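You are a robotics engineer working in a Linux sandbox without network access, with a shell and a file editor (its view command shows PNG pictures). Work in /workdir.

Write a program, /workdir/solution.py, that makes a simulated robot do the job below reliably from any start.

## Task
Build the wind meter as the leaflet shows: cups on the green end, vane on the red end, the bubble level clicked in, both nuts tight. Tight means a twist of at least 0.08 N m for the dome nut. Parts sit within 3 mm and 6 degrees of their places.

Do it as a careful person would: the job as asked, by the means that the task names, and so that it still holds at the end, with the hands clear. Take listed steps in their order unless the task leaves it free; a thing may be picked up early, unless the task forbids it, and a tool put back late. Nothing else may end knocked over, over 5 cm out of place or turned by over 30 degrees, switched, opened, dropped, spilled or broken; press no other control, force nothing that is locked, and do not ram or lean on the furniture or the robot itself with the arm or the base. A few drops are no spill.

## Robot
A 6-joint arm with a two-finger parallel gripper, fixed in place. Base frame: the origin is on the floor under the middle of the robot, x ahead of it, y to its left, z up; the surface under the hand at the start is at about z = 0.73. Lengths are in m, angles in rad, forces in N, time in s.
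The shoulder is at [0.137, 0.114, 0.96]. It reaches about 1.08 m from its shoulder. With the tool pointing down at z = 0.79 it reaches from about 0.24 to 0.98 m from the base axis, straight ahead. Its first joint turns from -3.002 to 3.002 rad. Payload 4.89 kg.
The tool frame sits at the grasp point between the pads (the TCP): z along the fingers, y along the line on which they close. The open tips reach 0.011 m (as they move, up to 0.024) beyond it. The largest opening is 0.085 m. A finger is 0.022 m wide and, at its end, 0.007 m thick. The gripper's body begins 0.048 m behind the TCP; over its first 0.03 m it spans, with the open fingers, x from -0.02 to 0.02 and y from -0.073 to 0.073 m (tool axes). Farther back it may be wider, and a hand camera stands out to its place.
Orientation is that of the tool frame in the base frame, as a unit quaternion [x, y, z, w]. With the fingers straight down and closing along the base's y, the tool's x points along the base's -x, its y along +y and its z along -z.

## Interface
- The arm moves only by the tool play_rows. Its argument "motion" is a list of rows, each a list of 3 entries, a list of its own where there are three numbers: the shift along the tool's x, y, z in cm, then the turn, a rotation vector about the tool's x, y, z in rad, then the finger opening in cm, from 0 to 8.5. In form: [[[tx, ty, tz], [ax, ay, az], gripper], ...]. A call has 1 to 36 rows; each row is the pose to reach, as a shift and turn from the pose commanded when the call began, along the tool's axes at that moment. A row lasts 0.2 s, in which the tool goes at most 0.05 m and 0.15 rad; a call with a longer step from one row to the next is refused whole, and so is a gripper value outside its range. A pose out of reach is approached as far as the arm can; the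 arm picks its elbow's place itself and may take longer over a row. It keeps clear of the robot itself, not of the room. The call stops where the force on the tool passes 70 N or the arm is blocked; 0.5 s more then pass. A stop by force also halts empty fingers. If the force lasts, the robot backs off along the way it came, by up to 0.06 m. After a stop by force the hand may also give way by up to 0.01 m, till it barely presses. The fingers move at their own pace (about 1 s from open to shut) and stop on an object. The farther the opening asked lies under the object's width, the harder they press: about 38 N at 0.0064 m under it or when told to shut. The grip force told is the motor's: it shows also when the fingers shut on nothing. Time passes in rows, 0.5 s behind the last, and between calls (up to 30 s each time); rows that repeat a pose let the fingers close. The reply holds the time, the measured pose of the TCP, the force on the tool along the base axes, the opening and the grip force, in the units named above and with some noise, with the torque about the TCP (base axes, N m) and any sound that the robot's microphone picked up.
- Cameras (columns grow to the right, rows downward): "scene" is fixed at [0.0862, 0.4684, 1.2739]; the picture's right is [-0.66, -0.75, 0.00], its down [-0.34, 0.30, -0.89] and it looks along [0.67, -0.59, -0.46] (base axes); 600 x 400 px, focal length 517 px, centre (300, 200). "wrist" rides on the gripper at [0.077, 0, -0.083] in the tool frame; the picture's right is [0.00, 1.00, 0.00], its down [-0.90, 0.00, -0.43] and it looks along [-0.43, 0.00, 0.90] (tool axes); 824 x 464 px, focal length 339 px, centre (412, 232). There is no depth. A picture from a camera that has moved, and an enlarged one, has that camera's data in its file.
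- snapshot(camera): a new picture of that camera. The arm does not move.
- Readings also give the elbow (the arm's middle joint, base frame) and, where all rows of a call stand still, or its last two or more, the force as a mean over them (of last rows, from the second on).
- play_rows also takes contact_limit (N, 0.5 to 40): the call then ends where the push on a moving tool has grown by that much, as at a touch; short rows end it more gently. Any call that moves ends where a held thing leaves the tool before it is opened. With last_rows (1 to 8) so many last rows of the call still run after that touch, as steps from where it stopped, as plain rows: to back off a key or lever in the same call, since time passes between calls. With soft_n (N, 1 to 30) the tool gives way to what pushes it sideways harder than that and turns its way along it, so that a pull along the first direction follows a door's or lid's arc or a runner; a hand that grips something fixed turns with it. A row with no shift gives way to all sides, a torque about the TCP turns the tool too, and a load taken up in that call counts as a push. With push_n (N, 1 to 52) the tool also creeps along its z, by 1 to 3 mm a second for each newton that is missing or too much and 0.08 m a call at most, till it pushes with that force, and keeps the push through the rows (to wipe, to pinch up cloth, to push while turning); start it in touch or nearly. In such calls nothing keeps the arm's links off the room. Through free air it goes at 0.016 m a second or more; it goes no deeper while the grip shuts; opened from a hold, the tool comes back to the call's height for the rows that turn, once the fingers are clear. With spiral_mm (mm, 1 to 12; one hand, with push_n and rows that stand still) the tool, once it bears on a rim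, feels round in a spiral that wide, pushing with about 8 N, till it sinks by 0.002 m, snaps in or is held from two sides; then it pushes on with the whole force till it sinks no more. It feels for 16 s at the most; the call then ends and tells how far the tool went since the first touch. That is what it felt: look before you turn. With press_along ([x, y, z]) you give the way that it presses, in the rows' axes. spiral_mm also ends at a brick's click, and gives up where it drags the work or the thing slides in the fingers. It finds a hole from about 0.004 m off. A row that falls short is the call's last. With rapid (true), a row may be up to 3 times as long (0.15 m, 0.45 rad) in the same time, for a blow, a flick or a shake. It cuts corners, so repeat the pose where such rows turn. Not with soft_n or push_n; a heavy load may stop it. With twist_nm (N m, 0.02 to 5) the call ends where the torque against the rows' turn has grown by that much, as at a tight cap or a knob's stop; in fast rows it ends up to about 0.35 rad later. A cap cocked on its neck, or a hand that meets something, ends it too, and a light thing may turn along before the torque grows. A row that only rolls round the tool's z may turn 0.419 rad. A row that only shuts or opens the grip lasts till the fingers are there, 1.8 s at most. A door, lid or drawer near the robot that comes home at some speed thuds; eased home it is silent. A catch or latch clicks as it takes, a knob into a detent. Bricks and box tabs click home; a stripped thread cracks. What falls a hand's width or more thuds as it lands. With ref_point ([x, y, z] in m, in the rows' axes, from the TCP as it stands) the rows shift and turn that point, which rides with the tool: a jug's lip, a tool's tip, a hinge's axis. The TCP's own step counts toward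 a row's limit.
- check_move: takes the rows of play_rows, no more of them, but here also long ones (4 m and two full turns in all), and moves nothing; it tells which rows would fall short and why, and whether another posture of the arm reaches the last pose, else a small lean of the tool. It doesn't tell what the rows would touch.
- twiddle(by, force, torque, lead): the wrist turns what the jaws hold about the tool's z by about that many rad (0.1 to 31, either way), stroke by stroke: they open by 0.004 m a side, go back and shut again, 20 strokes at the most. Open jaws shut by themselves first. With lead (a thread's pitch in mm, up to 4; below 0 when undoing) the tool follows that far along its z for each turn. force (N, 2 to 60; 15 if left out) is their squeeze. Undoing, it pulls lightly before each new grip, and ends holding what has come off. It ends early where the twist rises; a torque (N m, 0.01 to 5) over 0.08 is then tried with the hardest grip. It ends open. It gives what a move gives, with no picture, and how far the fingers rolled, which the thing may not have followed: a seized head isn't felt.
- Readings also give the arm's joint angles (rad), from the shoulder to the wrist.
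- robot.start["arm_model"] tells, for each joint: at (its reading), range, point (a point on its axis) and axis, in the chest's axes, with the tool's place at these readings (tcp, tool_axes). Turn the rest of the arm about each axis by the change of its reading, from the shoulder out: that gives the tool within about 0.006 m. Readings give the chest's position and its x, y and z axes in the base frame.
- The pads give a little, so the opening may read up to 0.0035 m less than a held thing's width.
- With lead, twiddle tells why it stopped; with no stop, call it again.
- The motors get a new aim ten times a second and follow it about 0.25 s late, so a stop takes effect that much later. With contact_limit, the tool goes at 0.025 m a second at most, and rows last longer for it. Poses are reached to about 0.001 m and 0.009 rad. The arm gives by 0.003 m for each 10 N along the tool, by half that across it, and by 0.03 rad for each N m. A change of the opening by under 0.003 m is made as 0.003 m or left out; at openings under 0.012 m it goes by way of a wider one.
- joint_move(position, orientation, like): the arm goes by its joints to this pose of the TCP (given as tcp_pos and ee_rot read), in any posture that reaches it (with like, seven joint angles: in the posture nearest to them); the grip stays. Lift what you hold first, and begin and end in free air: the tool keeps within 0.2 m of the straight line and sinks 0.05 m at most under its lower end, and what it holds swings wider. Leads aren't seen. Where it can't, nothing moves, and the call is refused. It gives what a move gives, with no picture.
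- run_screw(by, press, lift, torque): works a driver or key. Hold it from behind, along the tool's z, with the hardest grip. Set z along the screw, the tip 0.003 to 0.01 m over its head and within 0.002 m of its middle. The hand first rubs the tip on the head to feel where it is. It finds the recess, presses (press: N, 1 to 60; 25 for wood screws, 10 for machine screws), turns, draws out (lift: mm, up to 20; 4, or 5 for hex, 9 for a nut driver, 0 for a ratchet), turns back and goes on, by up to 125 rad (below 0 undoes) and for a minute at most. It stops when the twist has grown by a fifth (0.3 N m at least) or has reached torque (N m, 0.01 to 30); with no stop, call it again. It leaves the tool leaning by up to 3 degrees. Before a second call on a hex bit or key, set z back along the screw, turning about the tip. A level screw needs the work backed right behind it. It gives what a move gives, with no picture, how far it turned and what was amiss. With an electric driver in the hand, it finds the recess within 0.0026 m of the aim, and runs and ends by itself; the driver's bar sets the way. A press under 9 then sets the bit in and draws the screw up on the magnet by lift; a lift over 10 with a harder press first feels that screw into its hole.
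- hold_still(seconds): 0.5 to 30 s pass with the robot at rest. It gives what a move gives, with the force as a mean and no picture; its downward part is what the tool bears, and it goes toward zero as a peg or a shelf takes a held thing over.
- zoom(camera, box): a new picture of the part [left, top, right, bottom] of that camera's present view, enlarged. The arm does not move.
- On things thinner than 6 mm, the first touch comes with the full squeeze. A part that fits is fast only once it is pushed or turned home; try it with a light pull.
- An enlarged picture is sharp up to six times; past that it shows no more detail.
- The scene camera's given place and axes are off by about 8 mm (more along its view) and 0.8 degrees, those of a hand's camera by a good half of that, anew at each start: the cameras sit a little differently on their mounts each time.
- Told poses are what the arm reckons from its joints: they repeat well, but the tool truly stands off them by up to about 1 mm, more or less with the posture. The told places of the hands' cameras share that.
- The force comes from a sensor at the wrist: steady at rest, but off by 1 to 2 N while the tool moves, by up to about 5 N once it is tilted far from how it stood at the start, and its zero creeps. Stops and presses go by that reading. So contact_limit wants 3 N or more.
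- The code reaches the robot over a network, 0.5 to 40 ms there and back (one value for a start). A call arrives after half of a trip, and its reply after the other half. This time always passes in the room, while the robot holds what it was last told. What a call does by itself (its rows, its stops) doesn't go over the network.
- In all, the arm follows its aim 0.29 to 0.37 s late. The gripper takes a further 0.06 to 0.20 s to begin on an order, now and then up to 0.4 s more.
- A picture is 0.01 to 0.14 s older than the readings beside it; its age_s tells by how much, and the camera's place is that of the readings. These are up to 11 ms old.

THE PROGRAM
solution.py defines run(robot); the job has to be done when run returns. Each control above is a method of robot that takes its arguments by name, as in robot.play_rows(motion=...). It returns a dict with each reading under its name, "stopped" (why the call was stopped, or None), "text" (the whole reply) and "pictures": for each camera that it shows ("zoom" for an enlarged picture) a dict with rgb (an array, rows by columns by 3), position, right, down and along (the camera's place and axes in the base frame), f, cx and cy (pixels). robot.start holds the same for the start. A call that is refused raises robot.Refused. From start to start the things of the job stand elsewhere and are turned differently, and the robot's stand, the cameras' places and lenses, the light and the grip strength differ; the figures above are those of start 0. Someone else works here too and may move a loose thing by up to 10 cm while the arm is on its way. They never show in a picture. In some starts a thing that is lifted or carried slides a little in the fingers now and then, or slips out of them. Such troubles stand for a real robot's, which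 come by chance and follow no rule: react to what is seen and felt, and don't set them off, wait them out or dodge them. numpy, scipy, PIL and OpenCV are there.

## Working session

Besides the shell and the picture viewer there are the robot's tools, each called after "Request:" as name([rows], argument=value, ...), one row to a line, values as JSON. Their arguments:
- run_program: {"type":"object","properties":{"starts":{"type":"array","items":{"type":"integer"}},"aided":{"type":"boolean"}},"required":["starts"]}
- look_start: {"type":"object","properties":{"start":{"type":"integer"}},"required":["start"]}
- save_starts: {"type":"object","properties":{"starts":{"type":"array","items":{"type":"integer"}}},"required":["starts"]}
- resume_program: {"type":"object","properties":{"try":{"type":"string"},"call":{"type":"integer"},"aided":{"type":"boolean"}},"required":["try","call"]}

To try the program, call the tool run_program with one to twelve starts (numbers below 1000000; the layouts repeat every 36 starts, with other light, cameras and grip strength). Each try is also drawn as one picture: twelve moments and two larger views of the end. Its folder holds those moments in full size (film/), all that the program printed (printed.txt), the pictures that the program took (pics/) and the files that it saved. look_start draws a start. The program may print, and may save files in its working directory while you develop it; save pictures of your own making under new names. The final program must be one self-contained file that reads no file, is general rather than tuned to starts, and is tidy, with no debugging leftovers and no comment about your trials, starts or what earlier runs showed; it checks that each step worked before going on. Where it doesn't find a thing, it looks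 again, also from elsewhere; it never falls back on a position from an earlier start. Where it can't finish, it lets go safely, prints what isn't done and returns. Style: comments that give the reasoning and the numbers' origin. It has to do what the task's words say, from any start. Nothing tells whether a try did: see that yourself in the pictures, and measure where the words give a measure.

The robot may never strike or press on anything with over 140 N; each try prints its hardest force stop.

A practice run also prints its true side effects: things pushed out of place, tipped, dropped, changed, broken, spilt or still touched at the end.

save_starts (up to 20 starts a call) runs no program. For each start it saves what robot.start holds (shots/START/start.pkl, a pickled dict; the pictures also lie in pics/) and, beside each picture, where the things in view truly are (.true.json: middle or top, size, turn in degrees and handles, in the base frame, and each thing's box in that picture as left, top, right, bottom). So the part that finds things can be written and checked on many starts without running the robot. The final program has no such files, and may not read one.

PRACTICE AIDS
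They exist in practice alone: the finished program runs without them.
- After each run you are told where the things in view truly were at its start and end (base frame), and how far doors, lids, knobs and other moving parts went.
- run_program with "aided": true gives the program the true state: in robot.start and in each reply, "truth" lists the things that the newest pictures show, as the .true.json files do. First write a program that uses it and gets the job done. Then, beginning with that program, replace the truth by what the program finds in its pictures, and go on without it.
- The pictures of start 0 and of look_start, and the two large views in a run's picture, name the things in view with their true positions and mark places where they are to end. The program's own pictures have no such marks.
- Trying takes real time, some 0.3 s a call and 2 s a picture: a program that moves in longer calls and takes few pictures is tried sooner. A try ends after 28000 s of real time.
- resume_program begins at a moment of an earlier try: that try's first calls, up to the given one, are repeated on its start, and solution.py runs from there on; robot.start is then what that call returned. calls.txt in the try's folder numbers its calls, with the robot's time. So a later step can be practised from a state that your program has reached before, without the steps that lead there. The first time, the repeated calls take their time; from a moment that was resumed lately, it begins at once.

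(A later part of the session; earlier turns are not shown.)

```bash
cd /workdir/dev && cat p7_hand.py
```

```text
# ----------------------------------------------------------------------------------------
# Handling: taking parts, checking them in the hand, pushing them home, putting them down
# ----------------------------------------------------------------------------------------

# How a round part is held, in mm: its width there, and how far the tips stay over its underside.
HOLDS = {LEVEL: (20, 5.5), SPEED_SENSOR: (27, 1.8), DIRECTION_SENSOR: (27, 1.8), TALL_HOUSING: (27, 25),
         SHORT_HOUSING: (38, 3), BEARING: (18.8, 0), CUP_HUB: (42, 3), VANE_HUB: (42, 3), NUT: (24, 2.5)}
PLAY = 10 * MM      # the fingers open this much wider than a part
SQUEEZE = 7 * MM    # and shut this much narrower, which gives their full force
YAWS = np.arange(-180, 180, 15) * DEG
LEANS = np.array([0, 10, -10, 20, -20, 30, -30, 40, -40]) * DEG
# Where to try next when a part catches. Bores and sockets take a miss of about 0.7 mm.
ASIDE = [radius * MM * level_way((first + angle) * DEG)
         for radius, first in ((0.8, 0), (1.4, 45), (2.0, 0)) for angle in (0, 180, 90, 270)]
SPINE = np.r_[np.arange(40)[:, None] * X, np.arange(1, 10)[:, None] * -Z] * MM    # the middle of stem and peg


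class Grip:
    """The hand's pose in a part's frame, the part's width there, and how unwelcome the grip is.

    Pads that come at a stem askew roll it square as they shut.
    """

    def __init__(self, hand, width, cost, askew=0.0):
        self.hand, self.width, self.cost, self.askew = hand, width, cost, askew

    def on(self, part):
        return part.place @ turn(self.askew * X) @ self.hand


def pads_on(height, yaw, lean, width, low_corner=12 * MM):
    """The hand with the lowest point of its tips at a height. Leaning, it holds near that corner."""
    along = low_corner * np.sin(np.clip(lean, -30 * DEG, 30 * DEG))
    height += (PAD_HALF - abs(along)) * abs(np.sin(lean))
    return shift(height * Z) @ pointing_down(yaw, lean) @ shift([-along, 0, -tip_reach(width)])


def round_grips(shape, leans=LEANS):
    width, tips = np.array(HOLDS[shape]) * MM
    return [Grip(pads_on(tips, yaw, lean, width), width, 6 * abs(lean)) for lean in leans for yaw in YAWS]


# A hub held by its boss, with the tips just over its face, cannot slip under a push.
BOSS_GRIPS = [Grip(pads_on(HUB_FACE + 0.6 * MM, yaw, 0, BOSS_WIDTH), BOSS_WIDTH, 0) for yaw in YAWS]


def stem_grips(shape):
    """Grips with the pads flat on the stem. At yaw 0 the camera is on the peg's side and sees it.

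    A part that stands in its rack or hub is held just outside the peg's head, with the tips
    level with the stem's underside. One that lies is held from the side, outside the hub's rim.
    """
    width, middle = 2 * STEM_HALF, (13 if shape is POINTER else 16) * MM
    grips = [Grip(shift(middle * X) @ pads_on(-2.3 * MM, yaw, 0, width), width, yaw) for yaw in (0, np.pi)]
    if shape is POINTER:
        # Its stem is too short for other grips, but its nose takes the pads from any side.
        return grips + [Grip(shift(BULK[POINTER]) @ turn(side * X) @ pads_on(-4 * MM, yaw, lean, NOSE_WIDTH, 0), NOSE_WIDTH,
                             3 + yaw + abs(side) + 4 * abs(lean))
                        for side in YAWS[5:-4] for lean in LEANS[:5] for yaw in (0, np.pi)]
    grips += [Grip(shift((middle + 6 * MM) * X) @ pads_on(-2.8 * MM, yaw, lean, width, 0), width, 4 + yaw + 6 * abs(lean))
              for lean in 1.2 * LEANS[1:5] for yaw in (0, np.pi)]
    return grips + [Grip(shift((middle + 6 * MM) * X) @ turn(side * X) @ pads_on(-depth, yaw, lean, width, 0), width,
                         2 + yaw + 3 * abs(lean) + (5 * MM - depth) / MM)
                    for side in (-90 * DEG, 90 * DEG) for lean in 1.2 * LEANS[:7]
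                    for depth in (5 * MM, 3 * MM) for yaw in (0, np.pi)]


def tipping_grips(shape):
    """Grips that lean halfway to a round part's side, from either end, or come from that side.

    They serve to set it up again, by a quarter turn at a time.
    """
    width, tips = np.array(HOLDS[shape]) * MM
    band = shape.skin[np.abs(length(shape.skin[:, :2]) - width / 2) < 0.1 * MM, 2]
    middle = shift((band.min() + band.max()) / 2 * Z)
    hands = [pads_on(max(tips - 4 * MM, 1 * MM), yaw, lean * DEG, width, corner * MM)
             for yaw in YAWS[::2] for lean in (40, 50, -40, -50) for corner in (12, 3)]
    hands += [middle @ turn(np.pi * Y) @ inverse(middle) @ hand for hand in hands]
    hands += [middle @ turn(side * Y) @ pads_on(-4 * MM, yaw, 0, width) for side in (-90 * DEG, 90 * DEG) for yaw in (0, np.pi)]
    return [Grip(hand, width, 5) for hand in hands]


def rough_grips(shape):
    """All grips that hold a part well enough to move it, if not to fit it."""
    if shape not in PEGGED:
        return round_grips(shape) + tipping_grips(shape)
    width, grips = 2 * STEM_HALF, []
    for middle, side, lean, depth, yaw in itertools.product((11, 16, 21, 26), YAWS[::6], 1.4 * LEANS, (6, 3), (0, np.pi)):
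        hand = shift(middle * MM * X) @ turn(side * X) @ pads_on(-depth * MM, yaw, lean, width, 0)
        if hand_gap(hand, width + 2 * MM, shape.skin) > 0.5 * MM:
            grips += [Grip(hand, width, 4 * abs(roll) + 2 * abs(lean) + (6 - depth) / 2, roll) for roll in 1.75 * LEANS[:5]]
    # Closing along the stem, the pads meet the peg squarely however the part has rolled.
    for side, aside, depth, yaw in itertools.product(YAWS, (-7, 0, 7), (3, 1), (-90 * DEG, 90 * DEG)):
        hand = shift(SPINE[-1]) @ turn(side * X) @ shift(aside * MM * Y) @ pads_on(-depth * MM, yaw, 0, PEG_WIDTH)
        if hand_gap(hand, PEG_WIDTH + 3 * MM, shape.skin) > 1.2 * MM:
            grips.append(Grip(hand, PEG_WIDTH, 3 - depth / 2))
    return grips + (bowl_grips() if shape is CUP else stem_grips(shape))


def bowl_grips():
    """Grips across a cup's rim. Friction of 0.3 would hold a rim that lies up to 33 degrees askew."""
    width, grips = 2 * BOWL_RADIUS, []
    for around, askew, lean, yaw in itertools.product((45, 65, 90, 115, 135), (0, 15, -15), YAWS, (0, np.pi)):
        across = shift(BOWL) @ turn((90 - around) * DEG * Y) @ turn((90 - askew) * DEG * X)
        hand = across @ turn(lean * Y) @ pads_on(-6 * MM, yaw, 0, width)
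        if hand_gap(hand, width + 3 * MM, CUP.skin) > 1 * MM:
            grips.append(Grip(hand, width, 2 + abs(askew) / 15))
    return grips


def pinched(place):
    """The point of stem, peg or bowl that lies between the tips, given the part's place in the tool frame."""
    spine = apply(place, np.r_[SPINE, [BOWL]])
    return spine[length(spine - (tip_reach(PEG_WIDTH) - 4 * MM) * Z).argmin()]


def squared(place, width):
    """A part's place in the tool frame once the pads have shut on it: centred, and a stem or peg flat between them."""
    face, pivot = place[:3, np.abs(place[1, :3]).argmax()], pinched(place)
    normal = np.cross(face * np.sign(face[1]), Y) * (width <= PEG_WIDTH)
    return shift(pivot * (1, 0, 1)) @ turn(unit(normal) * np.arcsin(length(normal))) @ shift(-pivot) @ place


def way_out(hand):
    """The most nearly upward way that runs along the pads."""
    return unit(Z - hand[2, 1] * hand[:3, 1])


class Hands(Bench):
    def __init__(self, robot):
        super().__init__(robot)
        self.down = Z   # which way was down, in the tool frame, when the held part was taken
        self.fit_to_use = False     # whether it may be fitted as it is held
        self.astray = []    # the shapes of parts that got lost
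        self.refuted = []   # parts that a close look did not find where they seemed to be

    def holders(self, part):
        """The stand or rack that a part is in. The fingers come close to it, and go by feel there."""
        return [thing for thing in self.things if part.place[2, 2] > 0.9 and (
            thing.shape is BEARING_STAND and length((thing.middle - part.middle)[:2]) < 8 * MM
            or thing.shape in (CUP_RACK, VANE_RACK) and part.shape in PEGGED
            and (np.abs(apply(inverse(thing.place), part.place[:3, 3])[:2]) < (8 * MM, thing.shape.high[1])).all())]

    def merit(self, space, hand, width, travel, floor):
        """The room, in mm up to 5, for the open hand on its way in, less a little for an awkward wrist."""
        flipped = is_sideways(hand)
        joints = self.arm.solve(hand, flipped)
        # The last 1.5 mm are gone by feel, so a touch there does no harm.
        room = -1 if joints is None else min(
            space.gap(shift(height * (Z if flipped else way_out(hand))) @ hand, width + PLAY, flipped, floor)
            for height in (1.5 * MM, travel / 2, travel + 15 * MM))
        if room < 0.5 * MM:
            return -np.inf
        return min(room / MM, 5) - 0.5 * abs(joints[5]) - 3 * flipped * abs(np.cos(joints[4]))

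    def choose_grip(self, part, grips, seats, travel, spared=()):
        """The grip and the number of the seat that leave most room at both ends of the carry, or None.

        seats holds pairs of a place for the part and how unwelcome that is. The spared things
        do not count there.
        """
        here, there = self.space(part, *self.holders(part), loaded=False), self.space(part, *spared, loaded=False)
        floor = part.points[:, 2].min() if part.shape in PEGGED or part.place[2, 2] < 0.99 else 0
        known, best = {}, (-np.inf, None)

        def at_seat(hand, width):
            key = tuple(np.round(hand[:3].ravel(), 4) + 0.0)
            if key not in known:
                known[key] = self.merit(there, hand, width, travel, MAT_TOP - 2 * MM)
            return known[key]

        for grip in sorted(grips, key=lambda g: g.cost):
            if 10 - grip.cost < best[0] + 0.5:
                break
            hand = grip.on(part)
            if hand[2, 2] > -0.6:
                continue
            total = self.merit(here, hand, grip.width, 30 * MM, floor) - grip.cost
            if total == -np.inf or total + 5 < best[0] or hand_gap(hand, grip.width + 7 * MM, part.points) < 0.5 * MM:
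                continue
            for number, (seat, cost) in enumerate(seats):
                if total + 5 - cost > best[0] + 0.5:
                    merit = total + at_seat(seat @ grip.hand, grip.width) - cost
                    best = max(best, (merit, (grip, number)), key=lambda choice: choice[0])
        if best[1]: print("   grip", round(best[0], 1), show(best[1][0].hand), best[1][1])    #DEV
        return best[1]

    def choose_seat(self, seats, travel, costs=0):
        """The number of the seat that leaves most room to the hand, as it holds the part."""
        space = self.space(loaded=False)
        merits = [self.merit(space, self.hand_for(seat), self.arm.width, travel, MAT_TOP - 2 * MM) for seat in seats]
        if max(merits, default=-np.inf) == -np.inf:
            raise Trouble(f"there is no room to put the {self.held.shape.name} in its place")
        return int(np.argmax(np.subtract(merits, costs)))

    def inspect(self, part, tilts=None):
        """Fix a part's place by two close looks from different sides."""
        shape, place, views = part.shape, part.place, []
        near = shift(part.middle + 70 * MM * Z) @ pointing_down(self.arm.bearing(part.middle))
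        if shape in PEGGED:
            for slant in (0, 40 * DEG):
                points = np.r_[part.points + 8 * MM, part.points - 8 * MM]
                views.append(self.look_at([part], points, near, slant, views, 0.5 * slant * place[:3, 0], 0.16))
            # Only a socket holds such a part upright, and that holds it true.
            if tilts or self.holders(part):
                place = shift(place[:3, 3]) @ turn(heading(place[:3, 0]) * Z)
                place, met = search(views, shape, place, slack(4, tilts or [0.3, 1, 4]))
            else:
                place, met = best_of(search(views, shape, place @ turn(roll * X), slack(4, [12, 5, 4]))
                                     for roll in np.array([0, -25, 25]) * DEG)
            if shape is CUP and met < 0.62 and not tilts:
                # It is black, and from afar one attitude looks much like another.
                spot = shift([*apply(part.place, BOWL)[:2], MAT_TOP]) @ turn(heading(part.place[:3, 0]) * Z)
                place, met = best_of([(place, met), locate_anyhow(views, CUP, spot, 18 * DEG)])
        else:
            turns = 10 * DEG if shape in HUBS else 0.0
            for slant in (0, 30 * DEG):
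                views.append(self.look_at([part], apply(place, shape.skin), near, slant, views))
                place, met = locate(views[-1:], shape, place, 5 * MM, turns)
                if met < 0.3:
                    break
            place, met = fit(views, shape, place, slack([3, 3, 2], [0.01, 0.01, 3 if turns else 0.01]))
        print("   seen", shape.name, round(met, 2), show(place), "moved", show(inverse(part.place) @ place)); tile("seen", views, shape, place)    #DEV
        if met < 0.4:
            self.refuted.append(Thing(shape, part.place))
            self.astray.append(shape)
            raise Trouble(f"the {shape.name} is not where it was")
        part.place = place

    def hunt(self, shape):
        """Seek a part that may have fallen: by its colours, most of all where these are new. Lists what it finds."""
        known = [thing for thing in self.things if thing.shape in PARTS and thing.score > SURE]
        plan = self.plan_of(self.overview(), known)
        disc = ring(0, np.clip(round(shape.size / MM / 5), 8, 25))
        marks = [(1, colour, 8, disc) for colour in sorted({colour for weight, colour, _, _ in MARKS[shape] if weight > 0})]
        radius = length(shape.skin - BULK.get(shape, shape.middle)).max()
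        for score, spot in plan.search(marks, 4, apart=radius + 10 * MM, before=self.plan_of(self.first_views)):
            if score < 0.06:
                break
            part, views = Thing(shape, spot @ settled(shape, SAME)), []
            points = apply(spot, along_circle(radius + 8 * MM, 12 * MM, 10 * MM)[0])
            near = shift(spot[:3, 3] + 80 * MM * Z) @ pointing_down(self.arm.bearing(spot[:3, 3]))
            for slant in (0, 35 * DEG):
                views.append(self.look_at([part], points, near, slant, views))
            part.place, met = locate_anyhow(views, shape, spot, np.pi)
            print("   hunt", shape.name, round(score, 2), show(spot)[:2], round(met, 2), show(part.place)); tile("hunt %.2f" % met, views, shape, part.place)    #DEV
            if met > 0.6 and not any(other.shape is shape and part.overlaps(other) for other in known):
                self.things = [t for t in self.things if t.shape is not shape or t.score > SURE] + [part]
                return [part]
        return []

    def take(self, part, grip):
        arm, hand, shape = self.arm, grip.on(part), part.shape
        above = shift(30 * MM * way_out(hand)) @ hand
        self.go(above, grip.width + PLAY)
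        arm.move(blend(hand, above, 0.5), step=15 * MM)
        if arm.feel(hand[:3, 3] - arm.aim[:3, 3], step=2.5 * MM):
            if arm.place[2, 3] > hand[2, 3] + 2.5 * MM:
                arm.move(above)
                raise Trouble(f"the fingers met something at the {shape.name}")
            arm.move(raised(arm.place, 1 * MM))
        arm.grip(grip.width - SQUEEZE)
        print("   took", round(arm.width * 1e3, 1), arm.force, show(inverse(hand) @ arm.place))    #DEV
        if not grip.width - 3.5 * MM < arm.width < grip.width + (1.2 if shape in PEGGED and not grip.askew else 2.5) * MM:
            arm.grip(grip.width + PLAY)
            arm.move(above)
            raise Trouble(f"the fingers missed the {shape.name}")
        view = self.look_in_hand(shape, part.place)
        if shape in PEGGED:
            part.place = squared(inverse(view.hand) @ part.place, grip.width)
        else:
            # The part still stands on its ground, so its height is sure and one look tells the rest.
            place, met = locate([view], shape, part.place, 2.5 * MM, 2 * DEG * (shape in HUBS))
            print("   gripped", round(met, 2), show(inverse(part.place) @ place)); tile("gripped", [view], shape, place)    #DEV
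            part.place = inverse(view.hand) @ place
        self.things.remove(part)
        self.fit_to_use = True
        self.held, self.down, arm.loaded = part, -arm.place[2, :3], True
        dump_held(self, view, "standing")    #DEV
        arm.move(above, step=10 * MM)

    def look_in_hand(self, shape, place):
        """A picture of a part between the fingers, or of its peg alone where that faces the camera."""
        peg_shows = shape in PEGGED and place[:3, 0] @ self.arm.place[:3, 0] < 0
        return self.look(apply(place, shape.skin[shape.skin[:, 0] < 5 * MM] if peg_shows else shape.skin))

    def check_held(self):
        """See whether the part has moved between the fingers.

        One picture tells little along its line of sight. So the part is taken to have slid
        downward and turned between the pads, and that only where it fits clearly better.
        """
        arm, part = self.arm, self.held
        if not arm.holding:
            raise Trouble(f"the {part.shape.name} is not in the hand")
        view = self.look_in_hand(part.shape, arm.place @ part.place)
        dump_held(self, view, "carried")    #DEV
        pivot = pinched(part.place) if part.shape in PEGGED else part.middle
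        frame = shift(pivot) @ turn(np.cross(Z, self.down))
        shape, frame = assembled("held", [(part.shape, inverse(frame) @ part.place)]), view.hand @ frame
        stayed, met = fit([view], shape, frame, slack([0.03, 0.3, 0.3], [0.02, 0.2, 0.02]))
        places = spread(stayed, (shift, Z, 6 * MM, 0.4 * MM), (turn, Y, 16 * DEG, 2 * DEG))
        moved = places[rate_places([view], shape, places, 0.4 * MM).argmax()]
        moved, better = fit([view], shape, moved, slack([0.05, 0.1, 1], [0.02, 1.5, 0.02]), 0.8 * MM)
        print("   in hand", round(met, 2), show(inverse(frame) @ stayed), round(better, 2), show(inverse(frame) @ moved), round(arm.width * 1e3, 1))    #DEV
        tile("held %.2f" % met, [view], shape, stayed)    #DEV
        if better > met + 0.2: print("   SLID"); tile("slid %.2f" % better, [view], shape, moved)    #DEV
        part.place = inverse(view.hand) @ (moved if better > met + 0.2 else stayed) @ inverse(frame) @ view.hand @ part.place

    def hand_for(self, place):
        return place @ inverse(self.held.place)

    def let_go(self, height):
        """Open the fingers and draw them away from the part, to a height over it. Gives the part."""
        arm, part = self.arm, self.held
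        part.place = arm.place @ part.place
        self.things.append(part)
        self.held, arm.loaded = None, False
        arm.grip(max(arm.opening, min(arm.width + PLAY, OPEN)))
        if is_sideways(arm.aim):
            arm.move(arm.aim @ shift(-25 * MM * Z), step=10 * MM)
        self.rise(height)
        return part

    def rise(self, height, rest=0):
        """Go up. The robot halts once on the way if it takes the parting for a lost hold."""
        goal = raised(self.arm.aim, height)
        if self.arm.move(goal, step=20 * MM, rest=rest):
            self.arm.move(goal, step=20 * MM, rest=rest)

    def spare_places(self, part):
        """Ways for a part to rest at a free spot of the mat, each with how unwelcome it is.

        A round one stands upright or else lies with its top toward the robot, which can then set it up.
        """
        shape, others = part.shape, cKDTree(self.space(part).points[:, :2])
        if shape in PEGGED:
            rolls = {CUP: (90, 65, 115, 140, 40, -90), TAIL: (90, -90), POINTER: (75, -75, 105, -105)}[shape]
            rests = [(yaw, lying(shape, roll * DEG), 2 * rank) for rank, roll in enumerate(rolls) for yaw in YAWS[::3]]
        else:
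            rests = [(yaw, SAME, 0) for yaw in YAWS[::3]]
            rests += [(yaw, settled(shape, turn(-90 * DEG * Y) @ turn(spin * Z)), 10) for yaw in YAWS[9:16:3] for spin in YAWS[::6]]
        places = [(shift(spot) @ turn((self.arm.bearing(spot) + yaw) * Z) @ attitude, cost)
                  for spot in self.free_spots(part) for yaw, attitude, cost in rests]
        outlines = [apply(place, shape.skin[::5]) for place, _ in places]
        return [entry for entry, points in zip(places, outlines) if others.query(points[:, :2])[0].min() > 6 * MM
                and (np.abs(apply(inverse(self.mat), points)[:, :2]) < MAT_HALF - 15 * MM).all()]

    def set_down(self, place):
        self.go(self.hand_for(raised(place, 25 * MM)))
        self.check_held()
        self.arm.move(self.hand_for(raised(place, 12 * MM)))
        self.arm.feel(-20 * MM * Z, step=1.5 * MM)
        self.let_go(45 * MM)

    def lay_nearer(self, part):
        """Take a part in whatever way there is, and lay it where any grip is open."""
        places = self.spare_places(part)
        grips = [grip for grip in rough_grips(part.shape) if not (grip.askew and self.holders(part))]
        choice = self.choose_grip(part, grips, places, 10 * MM)
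        if choice is not None:
            print("   lay nearer", part.shape.name, show(part.place), show(places[choice[1]][0]), show(choice[0].on(part)))    #DEV
            self.take(part, choice[0])
            self.fit_to_use = False
            self.set_down(places[choice[1]][0])
        return choice is not None

    def drag_clear(self, part):
        """Where the fingers find no room round a part, put their tips on it and draw it into the open."""
        arm, space = self.arm, self.space(part)
        spot = apply(part.place, BOWL if part.shape is CUP else part.shape.middle)
        spot[2] = part.points[length((part.points - spot)[:, :2]) < 20 * MM, 2].max()
        options = []
        for way, yaw, lean in itertools.product(map(level_way, YAWS[::2]), YAWS[::2], LEANS[:7]):
            hands = [shift(spot + step * way) @ pads_on(0, yaw, lean, 0, 0) for step in (0, 20 * MM, 40 * MM)]
            if arm.solve(raised(hands[0], 30 * MM)) is not None and min(space.gap(hand, 0) for hand in hands) > 2 * MM:
                room = sum(space.tree.query(part.points[::4] + step * way + 3 * MM * Z)[0].clip(0, 20 * MM).mean()
                           for step in (10 * MM, 25 * MM, 40 * MM))
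                options.append((room - 0.01 * abs(lean) + 0.002 * way @ unit(arm.base - spot), hands))
        if not options:
            raise Trouble(f"there is no room to take the {part.shape.name}")
        first, _, last = max(options, key=lambda option: option[0])[1]
        print("   drag", show(first), show(last))    #DEV
        self.go(raised(first, 30 * MM), 0)
        arm.move(raised(first, 6 * MM))
        arm.feel((part.points[:, 2].min() + 2 * MM - spot[2] - 6 * MM) * Z, step=1.5 * MM)
        print("   drag touch", show(inverse(first) @ arm.place), arm.force)    #DEV
        arm.move(raised(arm.aim, -1.5 * MM))
        arm.feel(last[:3, 3] - first[:3, 3], 12, 4 * MM)
        self.rise(40 * MM)

    def lower(self, seat, stages, near, entered, along):
        """Lower the held part by feel until it rests near its seat.

        stages holds heights over the seat, each with the length of the rows that lead to it.
        Where the part catches it is lifted and tried just beside. Under the height entered it
        would only drag its shaft or hub along, so there it is rubbed in first.
        """
        arm, hand, rubs = self.arm, self.hand_for(seat), 0
        for aside in ASIDE:
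            for level, step in stages:
                way = hand[2, 3] + level - arm.aim[2, 3]
                if way < -step and arm.feel(way * Z, step=step):
                    break
            height = arm.place[2, 3] - hand[2, 3]
            print("   lowered", show(inverse(seat) @ arm.place @ self.held.place), arm.force)    #DEV
            if height < -2.5 * MM or not arm.holding:
                break
            if height < near:
                return
            rubs += height < entered
            if not (height < entered and rubs < 5 and self.rub(along)):
                arm.move(shift(aside) @ raised(hand, height + 2 * MM), rest=1)
        self.rise(max(stages[0][0] - height, 0) + 20 * MM)
        raise Trouble(f"the {self.held.shape.name} does not go into its place")

    def rub(self, along, press=2 * MM):
        """Press on with about 4 N and rub through the middle, in ever new directions. True once the hand gives."""
        arm = self.arm
        start, height = arm.aim, arm.place[2, 3]
        pressed = raised(start, -press)
        for way in (level_way(along + angle * DEG) for angle in (0, 90, 45, 135, 0, 90)):
            arm.move(pressed, shift(1.5 * MM * way) @ pressed, shift(-1.5 * MM * way) @ pressed, pressed, step=1 * MM, rest=1)
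            print("      rub %.1f" % ((arm.place[2, 3] - height) / MM), arm.force)    #DEV
            if (height - arm.place[2, 3]) / press > 0.65:
                return True
        arm.move(start)
        return False
```

```bash
cd /workdir/dev && sed -n 296,430p p8_job.py; cat p9_run.py
```

```text
        hands = [top @ pads_on(0, yaw, 0, 0, 0) for yaw in (0, np.pi)]
        hands = [hand for hand in hands if arm.solve(raised(hand, clear)) is not None]
        if not hands:
            raise Trouble("there is no room to press")
        hand = min(hands, key=lambda h: abs(arm.solve(raised(h, clear))[5] - arm.joints[5]))
        self.go(raised(hand, clear), 0)
        return hand

    def press_with_tips(self, hand, hardest, end=None, sound=None):
        """From above, touch what stands at hand, push on it and come back up."""
        arm = self.arm
        clear = arm.aim[2, 3] - hand[2, 3]
        arm.settle(raised(hand, clear))
        arm.feel(-(clear + 2 * MM) * Z, step=2 * MM)
        print("   tips touch %.1f" % ((arm.place[2, 3] - hand[2, 3]) / MM), arm.width)    #DEV
        short = self.push(hand[2, 3], hardest, end, sound)
        self.rise(clear - short)
        return short

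    def turn_rotor(self, end, angle):
        """Turn a hub on its shaft by its rim. The pads sit 6 mm toward a socket, clear of the other two."""
        arm, hub, space = self.arm, end.rotor[0], self.space(*end.rotor)
        width = HOLDS[hub.shape][0] * MM
        options = []
        for socket, yaw, lean in itertools.product(end.sockets, (0, np.pi), LEANS[:5]):
            hand = hub.place @ turn(socket * Z) @ shift(6 * MM * X) @ pads_on(7 * MM, yaw, lean, width, 0)
            path = [about(hub.place[:3, 3], share * angle) @ hand for share in np.linspace(0, 1, 13)]
            joints = [arm.solve(raised(hand, 40 * MM)) for hand in path]
            if (all(j is not None for j in joints) and np.abs(np.diff(joints, axis=0)).max() < 1
                    and min(hand_gap(path[0], width + PLAY, part.points) for part in end.rotor) > 1.5 * MM
                    and min(space.gap(hand, width + PLAY) for hand in path) > 1.5 * MM):
                options.append((10 * abs(lean) + abs(joints[0][5] - arm.joints[5]), path))
        if not options:
            raise Trouble(f"the {hub.shape.name} cannot be turned")
        path = min(options, key=lambda option: option[0])[1]
        self.go(raised(path[0], 40 * MM), width + PLAY)
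        arm.move(raised(path[0], 28 * MM))
        if not arm.feel(-28 * MM * Z, step=3 * MM):
            arm.grip(width - SQUEEZE)
            stopped = arm.move(*path[1:], rest=2, twist_nm=0.3)
            print("   turned", np.degrees(angle), arm.width, arm.force, stopped, re.findall("ft_torque.*", arm.told)[-2:])    #DEV
            self.note_turn(end, heading(arm.place[:3, 1]) - heading(path[0][:3, 1]))
            arm.grip(width + PLAY)
        self.rise(path[0][2, 3] + 40 * MM - arm.aim[2, 3])

    # The steps

    def bring_near(self):
        """Slide the cross arm in a little if the fingers cannot point straight down over a shaft."""
        arm, cross_arm, width = self.arm, self.cross_arm, 28 * MM

        def in_reach(change, spare=5 * MM):
            change = shift(spare * level_way(arm.bearing(cross_arm.middle))) @ change
            tips = [apply(change, end.tip) for end in self.ends]
            return all(arm.solve(shift(tip + 63 * MM * Z) @ pointing_down(arm.bearing(tip))) is not None for tip in tips)

        if in_reach(SAME):
            return
        space, middle, inward = self.space(cross_arm), cross_arm.place[:3, 3], arm.bearing(cross_arm.middle) + np.pi
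        # It stays within 4 cm and 24 degrees of where it stood.
        moves = sorted(itertools.product(np.arange(0, 41, 5) * MM, np.arange(-75, 76, 25) * DEG, np.arange(-24, 25, 3) * DEG),
                       key=lambda move: length(np.divide(move, (50 * MM, 10, 30 * DEG))))
        hands = [cross_arm.place @ pads_on(38 * MM, yaw, lean, width, 0) for lean in LEANS[:3] for yaw in (0, np.pi)]
        for way, veer, turned in moves:
            changes = [shift(share * way * level_way(inward + veer)) @ about(middle, share * turned) for share in (0, 0.5, 1)]
            if in_reach(changes[-1], 8 * MM) and all(
                    space.tree.query(apply(change, cross_arm.points))[0].min() > 4 * MM for change in changes[1:]):
                hand = next((hand for hand in hands if arm.solve(raised(hand, 40 * MM)) is not None
                             and all(space.gap(change @ hand, width + PLAY) > 4 * MM for change in changes)), None)
                if hand is not None:
                    break
        else:
            raise Trouble("there is no room to bring the cross arm within reach")
        print("   bring", way, np.degrees([veer, turned]))    #DEV
        self.go(raised(hand, 40 * MM), width + PLAY)
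        arm.move(raised(hand, 22 * MM))
        if arm.feel(-22 * MM * Z, step=3 * MM) or abs(arm.grip(width - SQUEEZE) - width) > 3 * MM:
            arm.grip(width + PLAY)
            self.rise(30 * MM)
            raise Trouble("the fingers missed the cross arm")
        before = arm.place
        arm.move(raised(hand, 2 * MM), raised(changes[-1] @ hand, 2 * MM), changes[-1] @ hand, step=4 * MM, rest=2)
        print("   dragged", show(inverse(changes[-1] @ hand) @ arm.place), arm.force)    #DEV
        self.move_assembly(changes[-1] if length((arm.place - changes[-1] @ before)[:3, 3]) < 3 * MM else SAME)
        arm.grip(width + PLAY)
        self.rise(40 * MM)
        self.first_views = self.survey_again()
        if not in_reach(SAME, 2 * MM):
            raise Trouble("the cross arm did not come within reach")

    def click_level_in(self):
        arm = self.arm

        def seat():
            return shift(np.mean([end.tip + (LEVEL_HEIGHT - end.top) * Z for end in self.ends], 0))

        for _ in range(3):
            place = self.carry(LEVEL, round_grips(LEVEL), self.ends, seat, 3 * MM)
            arm.told = ""
            self.push(self.hand_for(place)[2, 3] + 1.5 * MM, 45, sound="snap")
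            level = self.let_go(25 * MM)
            if "snap" not in arm.told:
                # The fingers may slide along it before it clicks; their tips cannot.
                level.place = raised(place, 1.5 * MM)
                self.inspect(level)
                if length((level.place - place)[:2, 3]) > 3 * MM:
                    continue
                hand = self.tips_over(raised(self.cross_arm.place, place[2, 3] + 12 * MM - MAT_TOP), 12 * MM)
                if self.press_with_tips(raised(hand, -0.5 * MM), 55, sound="snap") > 1 * MM and "snap" not in arm.told:
                    continue
            level.place = place
            self.fitted.append(level)
            return
        raise Trouble("the bubble level does not click in")

    def slide_on(self, shape, end):
        """Sensors, housings and hubs slide freely down their shaft."""
        yaws = {VANE_HUB: [self.north], CUP_HUB: self.arm.bearing(end.tip) + np.array([90, 210, 330]) * DEG}.get(shape, YAWS)
        seat = self.slide_down(shape, round_grips(shape), end, lambda: end.seat(shape), yaws)
        self.note_fitted(self.let_go(end.top - end.heights[shape] + 15 * MM), seat, end)

    def press_bearing_on(self, end, drift):
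        """It takes up to 30 N all the way: more than the pads hold, and a fingertip would cock it.

        So it is only started on the tip, and then driven home with the other end's hub.
        """
        arm, travel = self.arm, end.top - end.heights[BEARING]
        if end.part(BEARING):
            self.find_tip(end, self.over(end))
        else:
            place = self.carry(BEARING, round_grips(BEARING, LEANS[:3]), [end], lambda: raised(end.seat(BEARING), travel - MM), MM)
            arm.feel(-7 * MM * Z)
            self.push(self.hand_for(place)[2, 3], 11, end)
            self.note_fitted(self.let_go(18 * MM), place, end)
        bearing = end.part(BEARING)


def run(robot):
    job = Job(robot)
    steps = job.steps()
    try:
        while steps:
            job.attempt(*steps[0][1:])
            steps.pop(0)
        print("The wind meter is built.")
    except Trouble as trouble:
        print(f"Giving up, as {trouble}. Not done: {'; '.join(step[0] for step in steps)}.")
    try:
        job.withdraw()
    except (Trouble, robot.Refused) as trouble:
        print(f"The hand stays where it is, as {trouble}.")
```

```bash
cd /workdir/dev && cat p6_bench.py p4_arm.py
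```

```text
# ----------------------------------------------------------------------------------------
# The bench: what stands where, and moves and looks that keep clear of it
# ----------------------------------------------------------------------------------------

WIDE_BERTH = 12 * MM    # kept from all things on the way
LINK_RADIUS = 62 * MM   # of the wrist and the forearm
OPEN = 85 * MM


def is_sideways(hand):
    """A hand that points nearly level is reached with the wrist turned over."""
    return hand[2, 2] > -0.4


def hand_gap(hand, opening, points):
    """The least distance from the hand to the points, up to 30 mm."""
    low, high = hand_boxes(opening)
    points = apply(inverse(hand), points)
    points = points[((points > low.min(0) - 30 * MM) & (points < high.max(0) + 30 * MM)).all(1), None]
    return length(np.maximum(np.maximum(low - points, points - high), 0)).min(initial=30 * MM)


class Space:
    """The room that some things leave to the hand and to what it holds."""

    def __init__(self, arm, things, held=None):
        self.arm = arm
        self.points = np.concatenate([thing.points for thing in things] + [[(0, 0, -1.0)]])
        self.tree = cKDTree(self.points)
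        self.held = None if held is None else held.points[::3]

    def gap(self, hand, opening, flipped=False, floor=MAT_TOP):
        """The least distance to a thing or the floor, up to 30 mm; -1 for a pose out of reach."""
        joints = self.arm.solve(hand, flipped)
        if joints is None:
            return -1.0
        links = self.arm.forward(joints)[1]
        low, high = hand_boxes(opening)
        upward = hand[2, :3]
        gaps = [30 * MM, self.tree.query(links, distance_upper_bound=0.1)[0].min() - LINK_RADIUS,
                links[:, 2].min() - LINK_RADIUS - MAT_TOP,
                hand[2, 3] + np.minimum(low * upward, high * upward).sum(1).min() - floor]
        gaps.append(hand_gap(hand, opening, self.points))
        if self.held is not None:
            held = apply(hand, self.held)
            gaps += [self.tree.query(held, distance_upper_bound=30 * MM)[0].min(), held[:, 2].min() - floor]
        return min(gaps)

    def hides(self, hand, eye, point):
        """Whether something stands in the line of sight, short of the point's last 25 mm."""
        line = along_lines([eye], [point + 25 * MM * unit(eye - point)], 4 * MM)[0]
        trees = [self.tree] + ([] if self.held is None else [cKDTree(apply(hand, self.held))])
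        return any(tree.query(line, distance_upper_bound=0.01)[0].min() < 8 * MM for tree in trees)


class Bench:
    def __init__(self, robot):
        self.arm = Arm(robot)
        self.eye = Eye(self.arm)
        self.things = []
        self.held = None    # a thing whose place is in the tool frame
        self.mat = find_mat([View(robot.start["pictures"]["scene"])])
        self.mat_colour = None
        self.first_views = []   # of the bench as it was before anything could fall

    def all(self, shape):
        return [thing for thing in self.things if thing.shape is shape]

    def space(self, *spared, loaded=True):
        return Space(self.arm, [t for t in self.things if t not in spared], self.held if loaded else None)

    # Moving

    def lifted(self, place, height, flipped):
        """The pose at a height over a place, drawn in toward the robot as far as the reach asks."""
        inward = unit((self.arm.base - place[:3, 3]) * (1, 1, 0))
        for drawn in np.arange(0, 0.3, 0.01):
            above = shift(max(height - place[2, 3], 0) * Z + drawn * inward) @ place
            if self.arm.solve(above, flipped) is not None:
                return above
        return place

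    def route(self, goal, opening):
        """The lowest way to a pose that keeps its berth. The joints turn evenly between its corners."""
        arm, space = self.arm, self.space()
        start, flipped = arm.aim, arm.flipped
        ends = [(place, max(space.gap(place, opening, flipped), 0)) for place in (start, goal)]
        for berth, back, height in itertools.product((WIDE_BERTH, 4 * MM), (0, 0.06), (0, 0.84, 0.88, 0.92, 0.96, 1.0, 1.06)):
            first, last = (place @ shift(-back * Z) for place in (start, goal))
            corners = [first, self.lifted(first, height, flipped), self.lifted(last, height, flipped), last, goal]
            joints = [arm.joints] + [arm.solve(place, flipped) for place in corners]
            if any(angles is None for angles in joints):
                continue
            path = []
            for first, last in zip(joints, joints[1:]):
                # No part of the hand moves by more than 20 mm from one trial to the next.
                count = int(np.abs(last - first) @ (0.9, 0.9, 0.5, 0.3, 0.25, 0.1) / (20 * MM) + 0.8)
                path += [arm.forward(first + (last - first) * (k + 1) / count)[0] for k in range(count)]
            # Close to its ends the way may be as tight as they are.
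            if all(space.gap(place, opening, flipped) >= min(
                    [berth] + [gap - 1.5 * MM + 0.1 * length(place[:3, 3] - end[:3, 3]) for end, gap in ends])
                   for place in path[:-1]):
                return thinned(start, path[:-1] + [goal])
        raise Trouble("there is no free way for the arm")

    def go(self, goal, opening=None, flipped=None):
        arm = self.arm
        flipped = is_sideways(goal) if flipped is None else flipped
        if flipped != arm.flipped:
            self.flip(goal, flipped)
        opening = arm.opening if opening is None else opening
        path = self.route(goal, arm.width if self.held else opening)
        stopped = arm.move(*path, opening=opening, rest=2)
        if stopped:
            raise Trouble(f"the arm was stopped on its way: {stopped}")
        arm.settle(goal, 2 * MM)

    def flip(self, goal, flipped):
        """Turn the wrist over, high above the near side of the mat.

        Only the last joint but one moves, by 50 degrees, through the stretch where it is straight.
        """
        arm = self.arm
        spot = arm.base + 0.62 * level_way(heading(goal[:3, 3] - arm.base)) + 0.06 * Z
        joints = arm.solve(shift(spot) @ pointing_down(arm.bearing(spot)))
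        joints[3:] = joints[3] - 45 * DEG, (25 if flipped else -25) * DEG, np.clip(arm.joints[5], -2, 2)
        self.go(arm.forward(joints)[0], flipped=arm.flipped)
        joints[4] *= -1
        stopped = arm.swing(arm.forward(joints)[0], joints)
        if stopped or arm.flipped != flipped:
            raise Trouble(f"the wrist did not turn over: {stopped}")

    # Looking

    def viewpoint(self, spared, points, stands, unlike=(), flipped=False):
        """The first of the stands that is free and sees the points, from a side not yet seen."""
        space, sight, middle = self.space(), self.space(*spared), points.mean(0)
        for hand in stands:
            eye = apply(hand, self.eye.mount[:3, 3])
            if (all(unit(eye - middle) @ unit(view.eye - middle) < np.cos(22 * DEG) for view in unlike)
                    and self.eye.takes_in(hand, points) and space.gap(hand, self.arm.width, flipped) >= WIDE_BERTH
                    and not sight.hides(hand, eye, middle)):
                return hand
        return None

    def stands(self, point, near, slant, distance, across):
        """Poses for a look at a point; first those near a pose, at the slant and square to across."""
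        if is_sideways(near):
            axis = unit(np.cross(Z, near[:3, 2]))
            hands = [turn(yaw * Z) @ turn(dip * axis) @ near
                     for yaw in np.arange(-60, 61, 20) * DEG for dip in np.arange(15, 61, 15) * DEG]
        else:
            hands = [pointing_down(heading(np.cross(near[:3, 1], Z)) + yaw, lean)
                     for yaw in np.arange(-180, 180, 30) * DEG for lean in np.arange(-45, 46, 15) * DEG]
        found = []
        for hand in hands:
            turned = length(turn_vector(inverse(near) @ hand))
            for off_axis, back in itertools.product((0, 11 * DEG, 20 * DEG), (0, 0.03, 0.07, 0.13, 0.2)):
                stand = self.eye.stand(point, distance + back, hand, off_axis)
                sight = unit(apply(stand, self.eye.mount[:3, 3]) - point)
                found.append((length(stand[:3, 3] - near[:3, 3]) + 0.12 * turned + back
                              + 0.4 * abs(np.arccos(sight[2]) - slant) + abs(sight @ across), stand))
        return [hand for _, hand in sorted(found, key=lambda entry: entry[0])]

    def look_at(self, things, points, near, slant=0.0, unlike=(), across=np.zeros(3), distance=0.15):
        """An enlarged picture of points on the given things, with the wrist in the posture of near."""
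        middle, flipped = (points.min(0) + points.max(0)) / 2, is_sideways(near)
        hand = self.viewpoint(things, points, self.stands(middle, near, slant, distance, across), unlike, flipped)
        if hand is None:
            raise Trouble(f"there is no place to look at the {things[0].shape.name} from")
        self.go(hand, flipped=flipped)
        return self.look(points)

    def free_spots(self, part):
        """Spots on the mat with room for a part and the fingers, the roomiest of the near ones first."""
        spots = apply(self.mat, np.insert(patch(-5, 2, 14), 2, 0, 1) * 25 * MM)
        room = cKDTree(self.space(part).points[:, :2]).query(spots[:, :2])[0] - part.shape.size / 2
        merit = np.minimum(room, 0.04) - 0.05 * length(spots - self.arm.base)
        return [spots[k] for k in np.argsort(-merit)[:5] if room[k] > 5 * MM]

    def look(self, points):
        view = self.eye.look(points, 10 * MM)
        view.covers = self.all(CUP_RACK) + self.all(VANE_RACK)
        return view

    def overview(self, slant=0.0):
        """Six pictures that cover the mat and its verge, each from about 0.38 m."""
        views, size = [], self.eye.size
        yaw = heading(self.mat[:3, 0])
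        for forward, sideways in ((-0.1, -0.28), (-0.1, 0), (-0.1, 0.28), (0.11, 0.28), (0.11, 0), (0.11, -0.28)):
            point = apply(self.mat, (forward, sideways, 0))
            stands = (self.eye.stand(point, 0.38, pointing_down(yaw, lean), 12 * DEG)
                      for lean in slant + np.arange(0, 45, 4) * DEG)
            hand = next((hand for hand in stands if self.arm.solve(hand) is not None), None)
            if hand is not None:
                self.go(hand, None if self.held else OPEN, flipped=False)
                # The box leaves out the bottom third, which the fingers fill.
                views.append(self.eye.zoom(np.r_[size * (1 / 6, 0), size * (5 / 6, 2 / 3)]))
        return views

    def plan_of(self, views, covering=()):
        return Plan(views, self.mat, MAT_HALF + 0.11, self.mat_colour, covering)

    def first_survey(self):
        """Find the mat and the cross arm, and square the camera up roughly on the latter."""
        if self.mat is None:
            self.mat = shift(self.arm.place[:3, 3] * (1.4, 1.4, 0) + MAT_TOP * Z) @ turn(heading(self.arm.place[:3, 3]) * Z)
        for _ in range(3):
            views, guess = self.overview(), self.mat
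            self.mat = find_mat(views)
            if self.mat is None:
                raise Trouble("the mat is not in sight")
            if length(self.mat[:3, 3] - guess[:3, 3]) < 0.05 and length(turn_vector(inverse(guess) @ self.mat)) < 0.15:
                break
        self.mat_colour = np.median(np.concatenate([view.rgb[greenish(view.rgb)] for view in views]), 0)
        rough = self.plan_of(views).search(MARKS[CROSS_ARM], 1, ALL_ROUND)[0][1]
        sightings = [[], [], []]
        for view in views:
            if view.shows(apply(rough, CROSS_ARM.skin)).mean() > 0.35:
                place = locate([view], CROSS_ARM, rough, 20 * MM, 4 * DEG)[0]
                # The camera may sit up to 20 mm off along its view, so the distance is left open.
                place, met = best_of(search([view], CROSS_ARM, shift(farther * MM * unit(place[:3, 3] - view.eye)) @ place,
                                            slack([4, 4, 6], [0.6, 0.6, 1])) for farther in (-14, 0, 14))
                for seen, end in zip(sightings, (GREEN, SAME, RED)):
                    point = apply(place @ end, BEAM_TOP * Z)
                    if met > 0.5 and view.shows(point):
                        seen.append((view, view.on_plane(view.project(point), MAT_TOP + BEAM_TOP)))
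        if any(sightings):
            self.correct(calibrate([seen for seen in sightings if seen], 0.5 * MM)[0], views)
        return views

    def correct(self, correction, views):
        self.eye.correction = correction
        for view in views:
            view.camera = view.told @ correction

    def calibrate_on(self, bearing, views):
        """Find the camera's true place from looks at a bearing, whose seal shows sharply from all sides."""
        point, seen, hands = apply(bearing.place, 6 * MM * Z), [], []
        yaw = self.arm.bearing(point)
        for turned, lean, off_axis, aside, distance in (
                (0, 0, 10, 0, 0.24), (0, 25, 0, 0, 0.14), (0, -25, 25, 0, 0.14), (-80, 0, 10, 28, 0.15),
                (-150, -10, 22, 0, 0.14), (-80, 20, 5, -25, 0.16), (80, 20, 5, 25, 0.16), (80, 0, 10, -28, 0.15)):
            stands = (self.eye.stand(point, distance + back, pointing_down(yaw + (turned + veer) * DEG, lean * DEG),
                                     off_axis * DEG, aside * DEG)
                      for back in (0, 0.03, 0.07, 0.12) for veer in (0, 25, -25))
            hand = self.viewpoint([bearing], point[None], stands)
            if hand is None:
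                continue
            self.go(hand)
            view = self.eye.look(point, 25 * MM)
            hands.append((view.hand, self.arm.offset))
            place = locate([view], BEARING, bearing.place, 14 * MM)[0]
            place = locate([view], BEARING, place, 2.5 * MM)[0]
            place, met = fit([view], BEARING, place, slack(8, 0.01))
            if met > 0.45:
                # Only the line of sight counts, so the point is put back on the known height.
                seen.append((view, view.on_plane(view.project(apply(place, 6 * MM * Z)), point[2])))
        if len(seen) < 5:
            return False
        correction, residue = calibrate([seen], 0.15 * MM)
        print("   calibration", show(correction), round(residue * 1e3, 2))    #DEV
        if residue > 0.5 * MM:
            return False
        self.correct(correction, views)
        self.eye.centre_on_tool(hands)
        return True


def thinned(start, path):
    """Leave out as many of the poses as the length of a row allows."""
    kept = [start]
    for place, following in zip(path, path[1:]):
        step = inverse(kept[-1]) @ following
        bent = unit(place[:3, 3] - kept[-1][:3, 3]) @ unit(following[:3, 3] - place[:3, 3]) < 0.9
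        if bent or length(step[:3, 3]) > ROW_SHIFT or length(turn_vector(step)) > ROW_TURN:
            kept.append(place)
    return kept[1:] + path[-1:]
# ----------------------------------------------------------------------------------------
# The arm and the hand camera
# ----------------------------------------------------------------------------------------

ROW_SHIFT, ROW_TURN, ROWS = 0.045, 0.13, 36     # a little under the limits of play_rows
STIFFNESS = 2.2 / MM    # with which the tool presses, in N for each m that its aim lies deeper


class Arm:
    """Moves by absolute poses, and works out beforehand which of them the arm reaches."""

    def __init__(self, robot):
        self.robot = robot
        model = robot.start["arm_model"]
        real = [k for k, axis in enumerate(model["axis"]) if np.any(axis)]
        self.real, self.limits = real, np.array(model["range"])[real]
        base, shoulder, elbow, wrist, bend, _ = np.array(model["point"])[real]
        sideways, outward = np.array(model["axis"])[real][[1, 4]]
        self.base = base + robot.start["chest position"]
        self.upper_arm, self.forearm = (length(v - (v @ sideways) * sideways) for v in (elbow - shoulder, wrist - elbow))
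        self.side_step = (bend - base) @ sideways
        self.wrist_step = abs((model["tcp"] - bend) @ outward)
        self.hand_length = (model["tcp"] - bend) @ np.array(model["tool_axes"][2])
        self.offset = np.zeros(3)
        self.told = ""      # the replies since it was last cleared, with the sounds heard
        self.note(robot.start)
        self.aim = self.place.copy()
        self.zero = self.force      # what the force read when the tool last stood in free air
        self.opening = min(self.width, 85 * MM)
        self.loaded = False     # whether a part is meant to be between the fingers

    def note(self, reply):
        self.place = pose(Rotation.from_quat(reply["ee_rot"]).as_matrix(), reply["tcp_pos"] + self.offset)
        self.joints = np.array(reply["joint angles"])[self.real]
        self.force = np.array(reply.get("mean force", reply["ft_force"]))
        self.width = reply["grip_width"]
        self.told += reply["text"]
        return reply["stopped"]

    def agree_with(self, hand):
        """The told places of tool and camera differ by up to 1 mm, with the posture.

        Things are measured by the camera, so each picture's word on the hand is taken.
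        """
        change = shift(hand[:3, 3] - self.place[:3, 3])
        self.offset, self.place, self.aim = apply(change, self.offset), change @ self.place, change @ self.aim

    @property
    def flipped(self):
        return self.joints[4] < 0

    @property
    def holding(self):
        return self.width > self.opening + 2 * MM

    def solve(self, place, flipped=False):
        """Joint angles for a pose, elbow up, or None if it is out of easy reach."""
        tool_x, _, tool_z, tcp = place[:3].T
        centre = tcp - self.hand_length * tool_z - self.base
        if length(centre[:2]) < 0.28:
            return None
        swing = heading(centre) - np.arcsin(self.side_step / length(centre[:2]))
        out, side = level_way(swing), level_way(swing + np.pi / 2)
        bend = np.arccos(np.clip(tool_z @ side, -1, 1)) * (-1 if flipped else 1)
        if abs(np.sin(bend)) < 0.35:    # near this stretch the wrist would spin round
            return None
        pitch = np.arctan2(-(tool_z @ out) / np.sin(bend), -tool_z[2] / np.sin(bend))
        link = np.cos(pitch) * out - np.sin(pitch) * Z
        roll = np.arctan2(tool_x @ np.cross(link, tool_z), -tool_x @ link)
        wrist = centre - self.wrist_step * link
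        cos = (((wrist @ out) ** 2 + wrist[2] ** 2 - self.upper_arm ** 2 - self.forearm ** 2)
               / (2 * self.upper_arm * self.forearm))
        if not -1 < cos < np.cos(0.22):     # 5 mm short of the stretched arm
            return None
        elbow = np.arccos(cos)
        shoulder = np.arctan2(wrist @ out, wrist[2]) - np.arctan2(self.forearm * np.sin(elbow),
                                                                 self.upper_arm + self.forearm * cos)
        middle = self.limits[3].mean()
        joints = np.array([wrap(swing), shoulder, elbow, middle + wrap(shoulder + elbow - pitch - middle), bend, roll])
        return joints if ((joints > self.limits[:, 0] + 0.15) & (joints < self.limits[:, 1] - 0.15)).all() else None

    def forward(self, joints):
        """The tool's pose at these joint angles, and points along the wrist and the forearm."""
        swing, shoulder, elbow, wrist_turn, bend, roll = joints
        out, side = level_way(swing), level_way(swing + np.pi / 2)
        upper, fore = (np.sin(angle) * out + np.cos(angle) * Z for angle in (shoulder, shoulder + elbow))
        end = self.base + self.upper_arm * upper + self.forearm * fore
        wrist = end + self.side_step * side
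        pitch = shoulder + elbow - wrist_turn
        link = np.cos(pitch) * out - np.sin(pitch) * Z
        tool_z = np.cos(bend) * side + np.sin(bend) * np.cross(side, link)
        tool_x = -np.cos(roll) * link + np.sin(roll) * np.cross(link, tool_z)
        place = pose(np.array([tool_x, np.cross(tool_z, tool_x), tool_z]).T,
                     wrist + self.wrist_step * link + self.hand_length * tool_z)
        return place, np.array([wrist, (wrist + end) / 2, end, end - 0.08 * fore, end - 0.16 * fore])

    def bearing(self, point):
        """The yaw in which the hand leans straight away from the shoulder."""
        away = (point - self.base)[:2]
        return heading(away) - np.arcsin(min(1, self.side_step / length(away)))

    def move(self, *places, opening=None, step=ROW_SHIFT, rest=0, **options):
        """Go through the places on straight lines. Gives the reason if the robot stopped."""
        if opening is not None:
            self.opening = float(np.clip(opening, 0, 85 * MM))
        path, last = [], self.aim
        for place in places or [self.aim]:
            between = inverse(last) @ place
            count = int(max(length(between[:3, 3]) / step, length(turn_vector(between)) / ROW_TURN) + 0.999)
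            path += [blend(last, place, (k + 1) / max(count, 1)) for k in range(max(count, 1))]
            last = place
        path += [last] * rest
        while path:
            # A call ends before its turn nears half a circle, where rotation vectors jump.
            moves = [inverse(self.aim) @ place for place in path[:ROWS]]
            moves = list(itertools.takewhile(lambda m: length(turn_vector(m)) < 2.8, moves))
            rows = [[(100 * m[:3, 3]).tolist(), turn_vector(m).tolist(), 100 * self.opening] for m in moves]
            stopped = self.note(self.robot.play_rows(motion=rows, **options))
            if stopped:
                self.aim = self.place.copy() if "measured one" in stopped else self.nearest([self.aim] + path[:len(rows)])
                if self.loaded and "left the tool" in stopped:
                    raise Trouble("the part slipped out of the fingers")
                return stopped
            self.aim, path = path[len(rows) - 1], path[len(rows):]
        return None

    def nearest(self, path):
        """The pose on a path that the tool has got to."""
        fine = [blend(a, b, share) for a, b in zip(path, path[1:]) for share in np.linspace(0, 1, 21)]
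        miss = [inverse(place) @ self.place for place in fine]
        best = fine[np.argmin([length(m[:3, 3]) + 0.03 * length(turn_vector(m)) for m in miss])].copy()
        way = unit(path[-1][:3, 3] - path[0][:3, 3])
        best[:3, 3] += way * ((self.place[:3, 3] - best[:3, 3]) @ way)
        return best

    def settle(self, place, close=0.75 * MM):
        """In free air: go to a pose, and take up any drift between this aim and the robot's own.

        The arm takes its aim in steps of 0.9 mm and 9 mrad, so a smaller miss tells nothing.
        """
        if not np.array_equal(place, self.aim):
            self.move(place, rest=2)
        for _ in range(2):
            miss = inverse(place) @ self.place
            if length(miss[:3, 3]) < close and length(turn_vector(miss)) < close / (80 * MM):
                break
            self.aim = blend(self.aim, self.place, 0.6 if length(miss[:3, 3]) < 2 * MM else 1)
            self.move(place, rest=2)
        self.zero = self.force

    def grip(self, opening):
        self.move(opening=opening, rest=2)
        return self.width

    def feel(self, way, limit=4.0, step=1 * MM):
        """Go along a way until the push has grown by limit; True at such a touch.

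        A stop takes a third of a second, in which 1 mm rows add about 4 N.
        """
        return self.move(shift(way) @ self.aim, step=step, contact_limit=limit) is not None

    def swing(self, place, joints):
        """Change between the two postures of the wrist, which no straight move can."""
        like = np.zeros(7)
        like[self.real] = joints
        stopped = self.note(self.robot.joint_move(position=place[:3, 3].tolist(), like=like.tolist(),
                                                  orientation=Rotation.from_matrix(place[:3, :3]).as_quat().tolist()))
        self.aim = self.place.copy()
        return stopped

    def twiddle(self, angle, torque):
        """Screw on what is between the fingers. Gives how far they rolled, and why they stopped."""
        reply = self.robot.twiddle(by=angle, force=15, torque=torque, lead=THREAD_PITCH / MM)
        stopped = self.note(reply)
        self.aim, self.opening = self.place.copy(), self.width
        return reply["fingers rolled"], stopped


class Eye:
    """The hand camera. Its true place on the hand is found once, by calibrate."""

    def __init__(self, arm):
        self.arm = arm
        picture = arm.robot.start["pictures"]["wrist"]
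        self.mount = inverse(arm.place) @ told_camera(picture)
        self.focal, self.size = picture["f"], np.array(picture["rgb"].shape[1::-1])
        self.correction = SAME

    def zoom(self, box):
        picture = self.arm.robot.zoom(camera="wrist", box=[int(round(edge)) for edge in box])["pictures"]["zoom"]
        hand = told_camera(picture) @ inverse(self.mount)
        self.arm.agree_with(hand)
        return View(picture, self.correction, hand, self.arm.width)

    def look(self, points, border=6 * MM):
        """An enlarged picture that takes in the points; six times is as sharp as it gets."""
        local = apply(inverse(self.arm.place @ self.mount @ self.correction), np.reshape(points, (-1, 3)))
        pixels = self.size / 2 + self.focal * local[:, :2] / np.maximum(local[:, 2:], 0.02)
        low, high = pixels.min(0), pixels.max(0)
        needed = high - low + 2 * border * self.focal / max(local[:, 2].min(), 0.02)
        half = self.size / 2 * np.clip((needed / self.size).max(), 1 / 6, 1)
        middle = np.clip((low + high) / 2, half, self.size - half)
        return self.zoom(np.r_[middle - half, middle + half])

    def centre_on_tool(self, hands):
        """Take out of the mount that part of the offsets, at these hands, which turns with the tool."""
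        matrix = np.vstack([np.c_[hand[:3, :2], np.eye(3)] for hand, _ in hands])
        print("   mount", np.linalg.lstsq(matrix, np.concatenate([offset for _, offset in hands]), rcond=None)[0] / MM)    #DEV
        self.mount[:2, 3] += np.linalg.lstsq(matrix, np.concatenate([offset for _, offset in hands]), rcond=None)[0][:2]

    def stand(self, point, distance, hand, off_axis, aside=0.0):
        """The hand, moved to where the camera sees a point off_axis from the tool's z, toward the fingers."""
        ray = unit(np.array([-np.tan(off_axis), np.tan(aside), 1]))
        return shift(point - apply(hand, self.mount[:3, 3] + distance * ray)) @ hand

    def takes_in(self, hand, points):
        """Whether the points lie between the picture's upper edge and the fingertips."""
        x, y, z = (apply(inverse(hand), points) - self.mount[:3, 3]).T
        return ((-x > np.tan(-6 * DEG) * z) & (-x < np.tan(30 * DEG) * z) & (np.abs(y) < 0.9 * z)).all()
```

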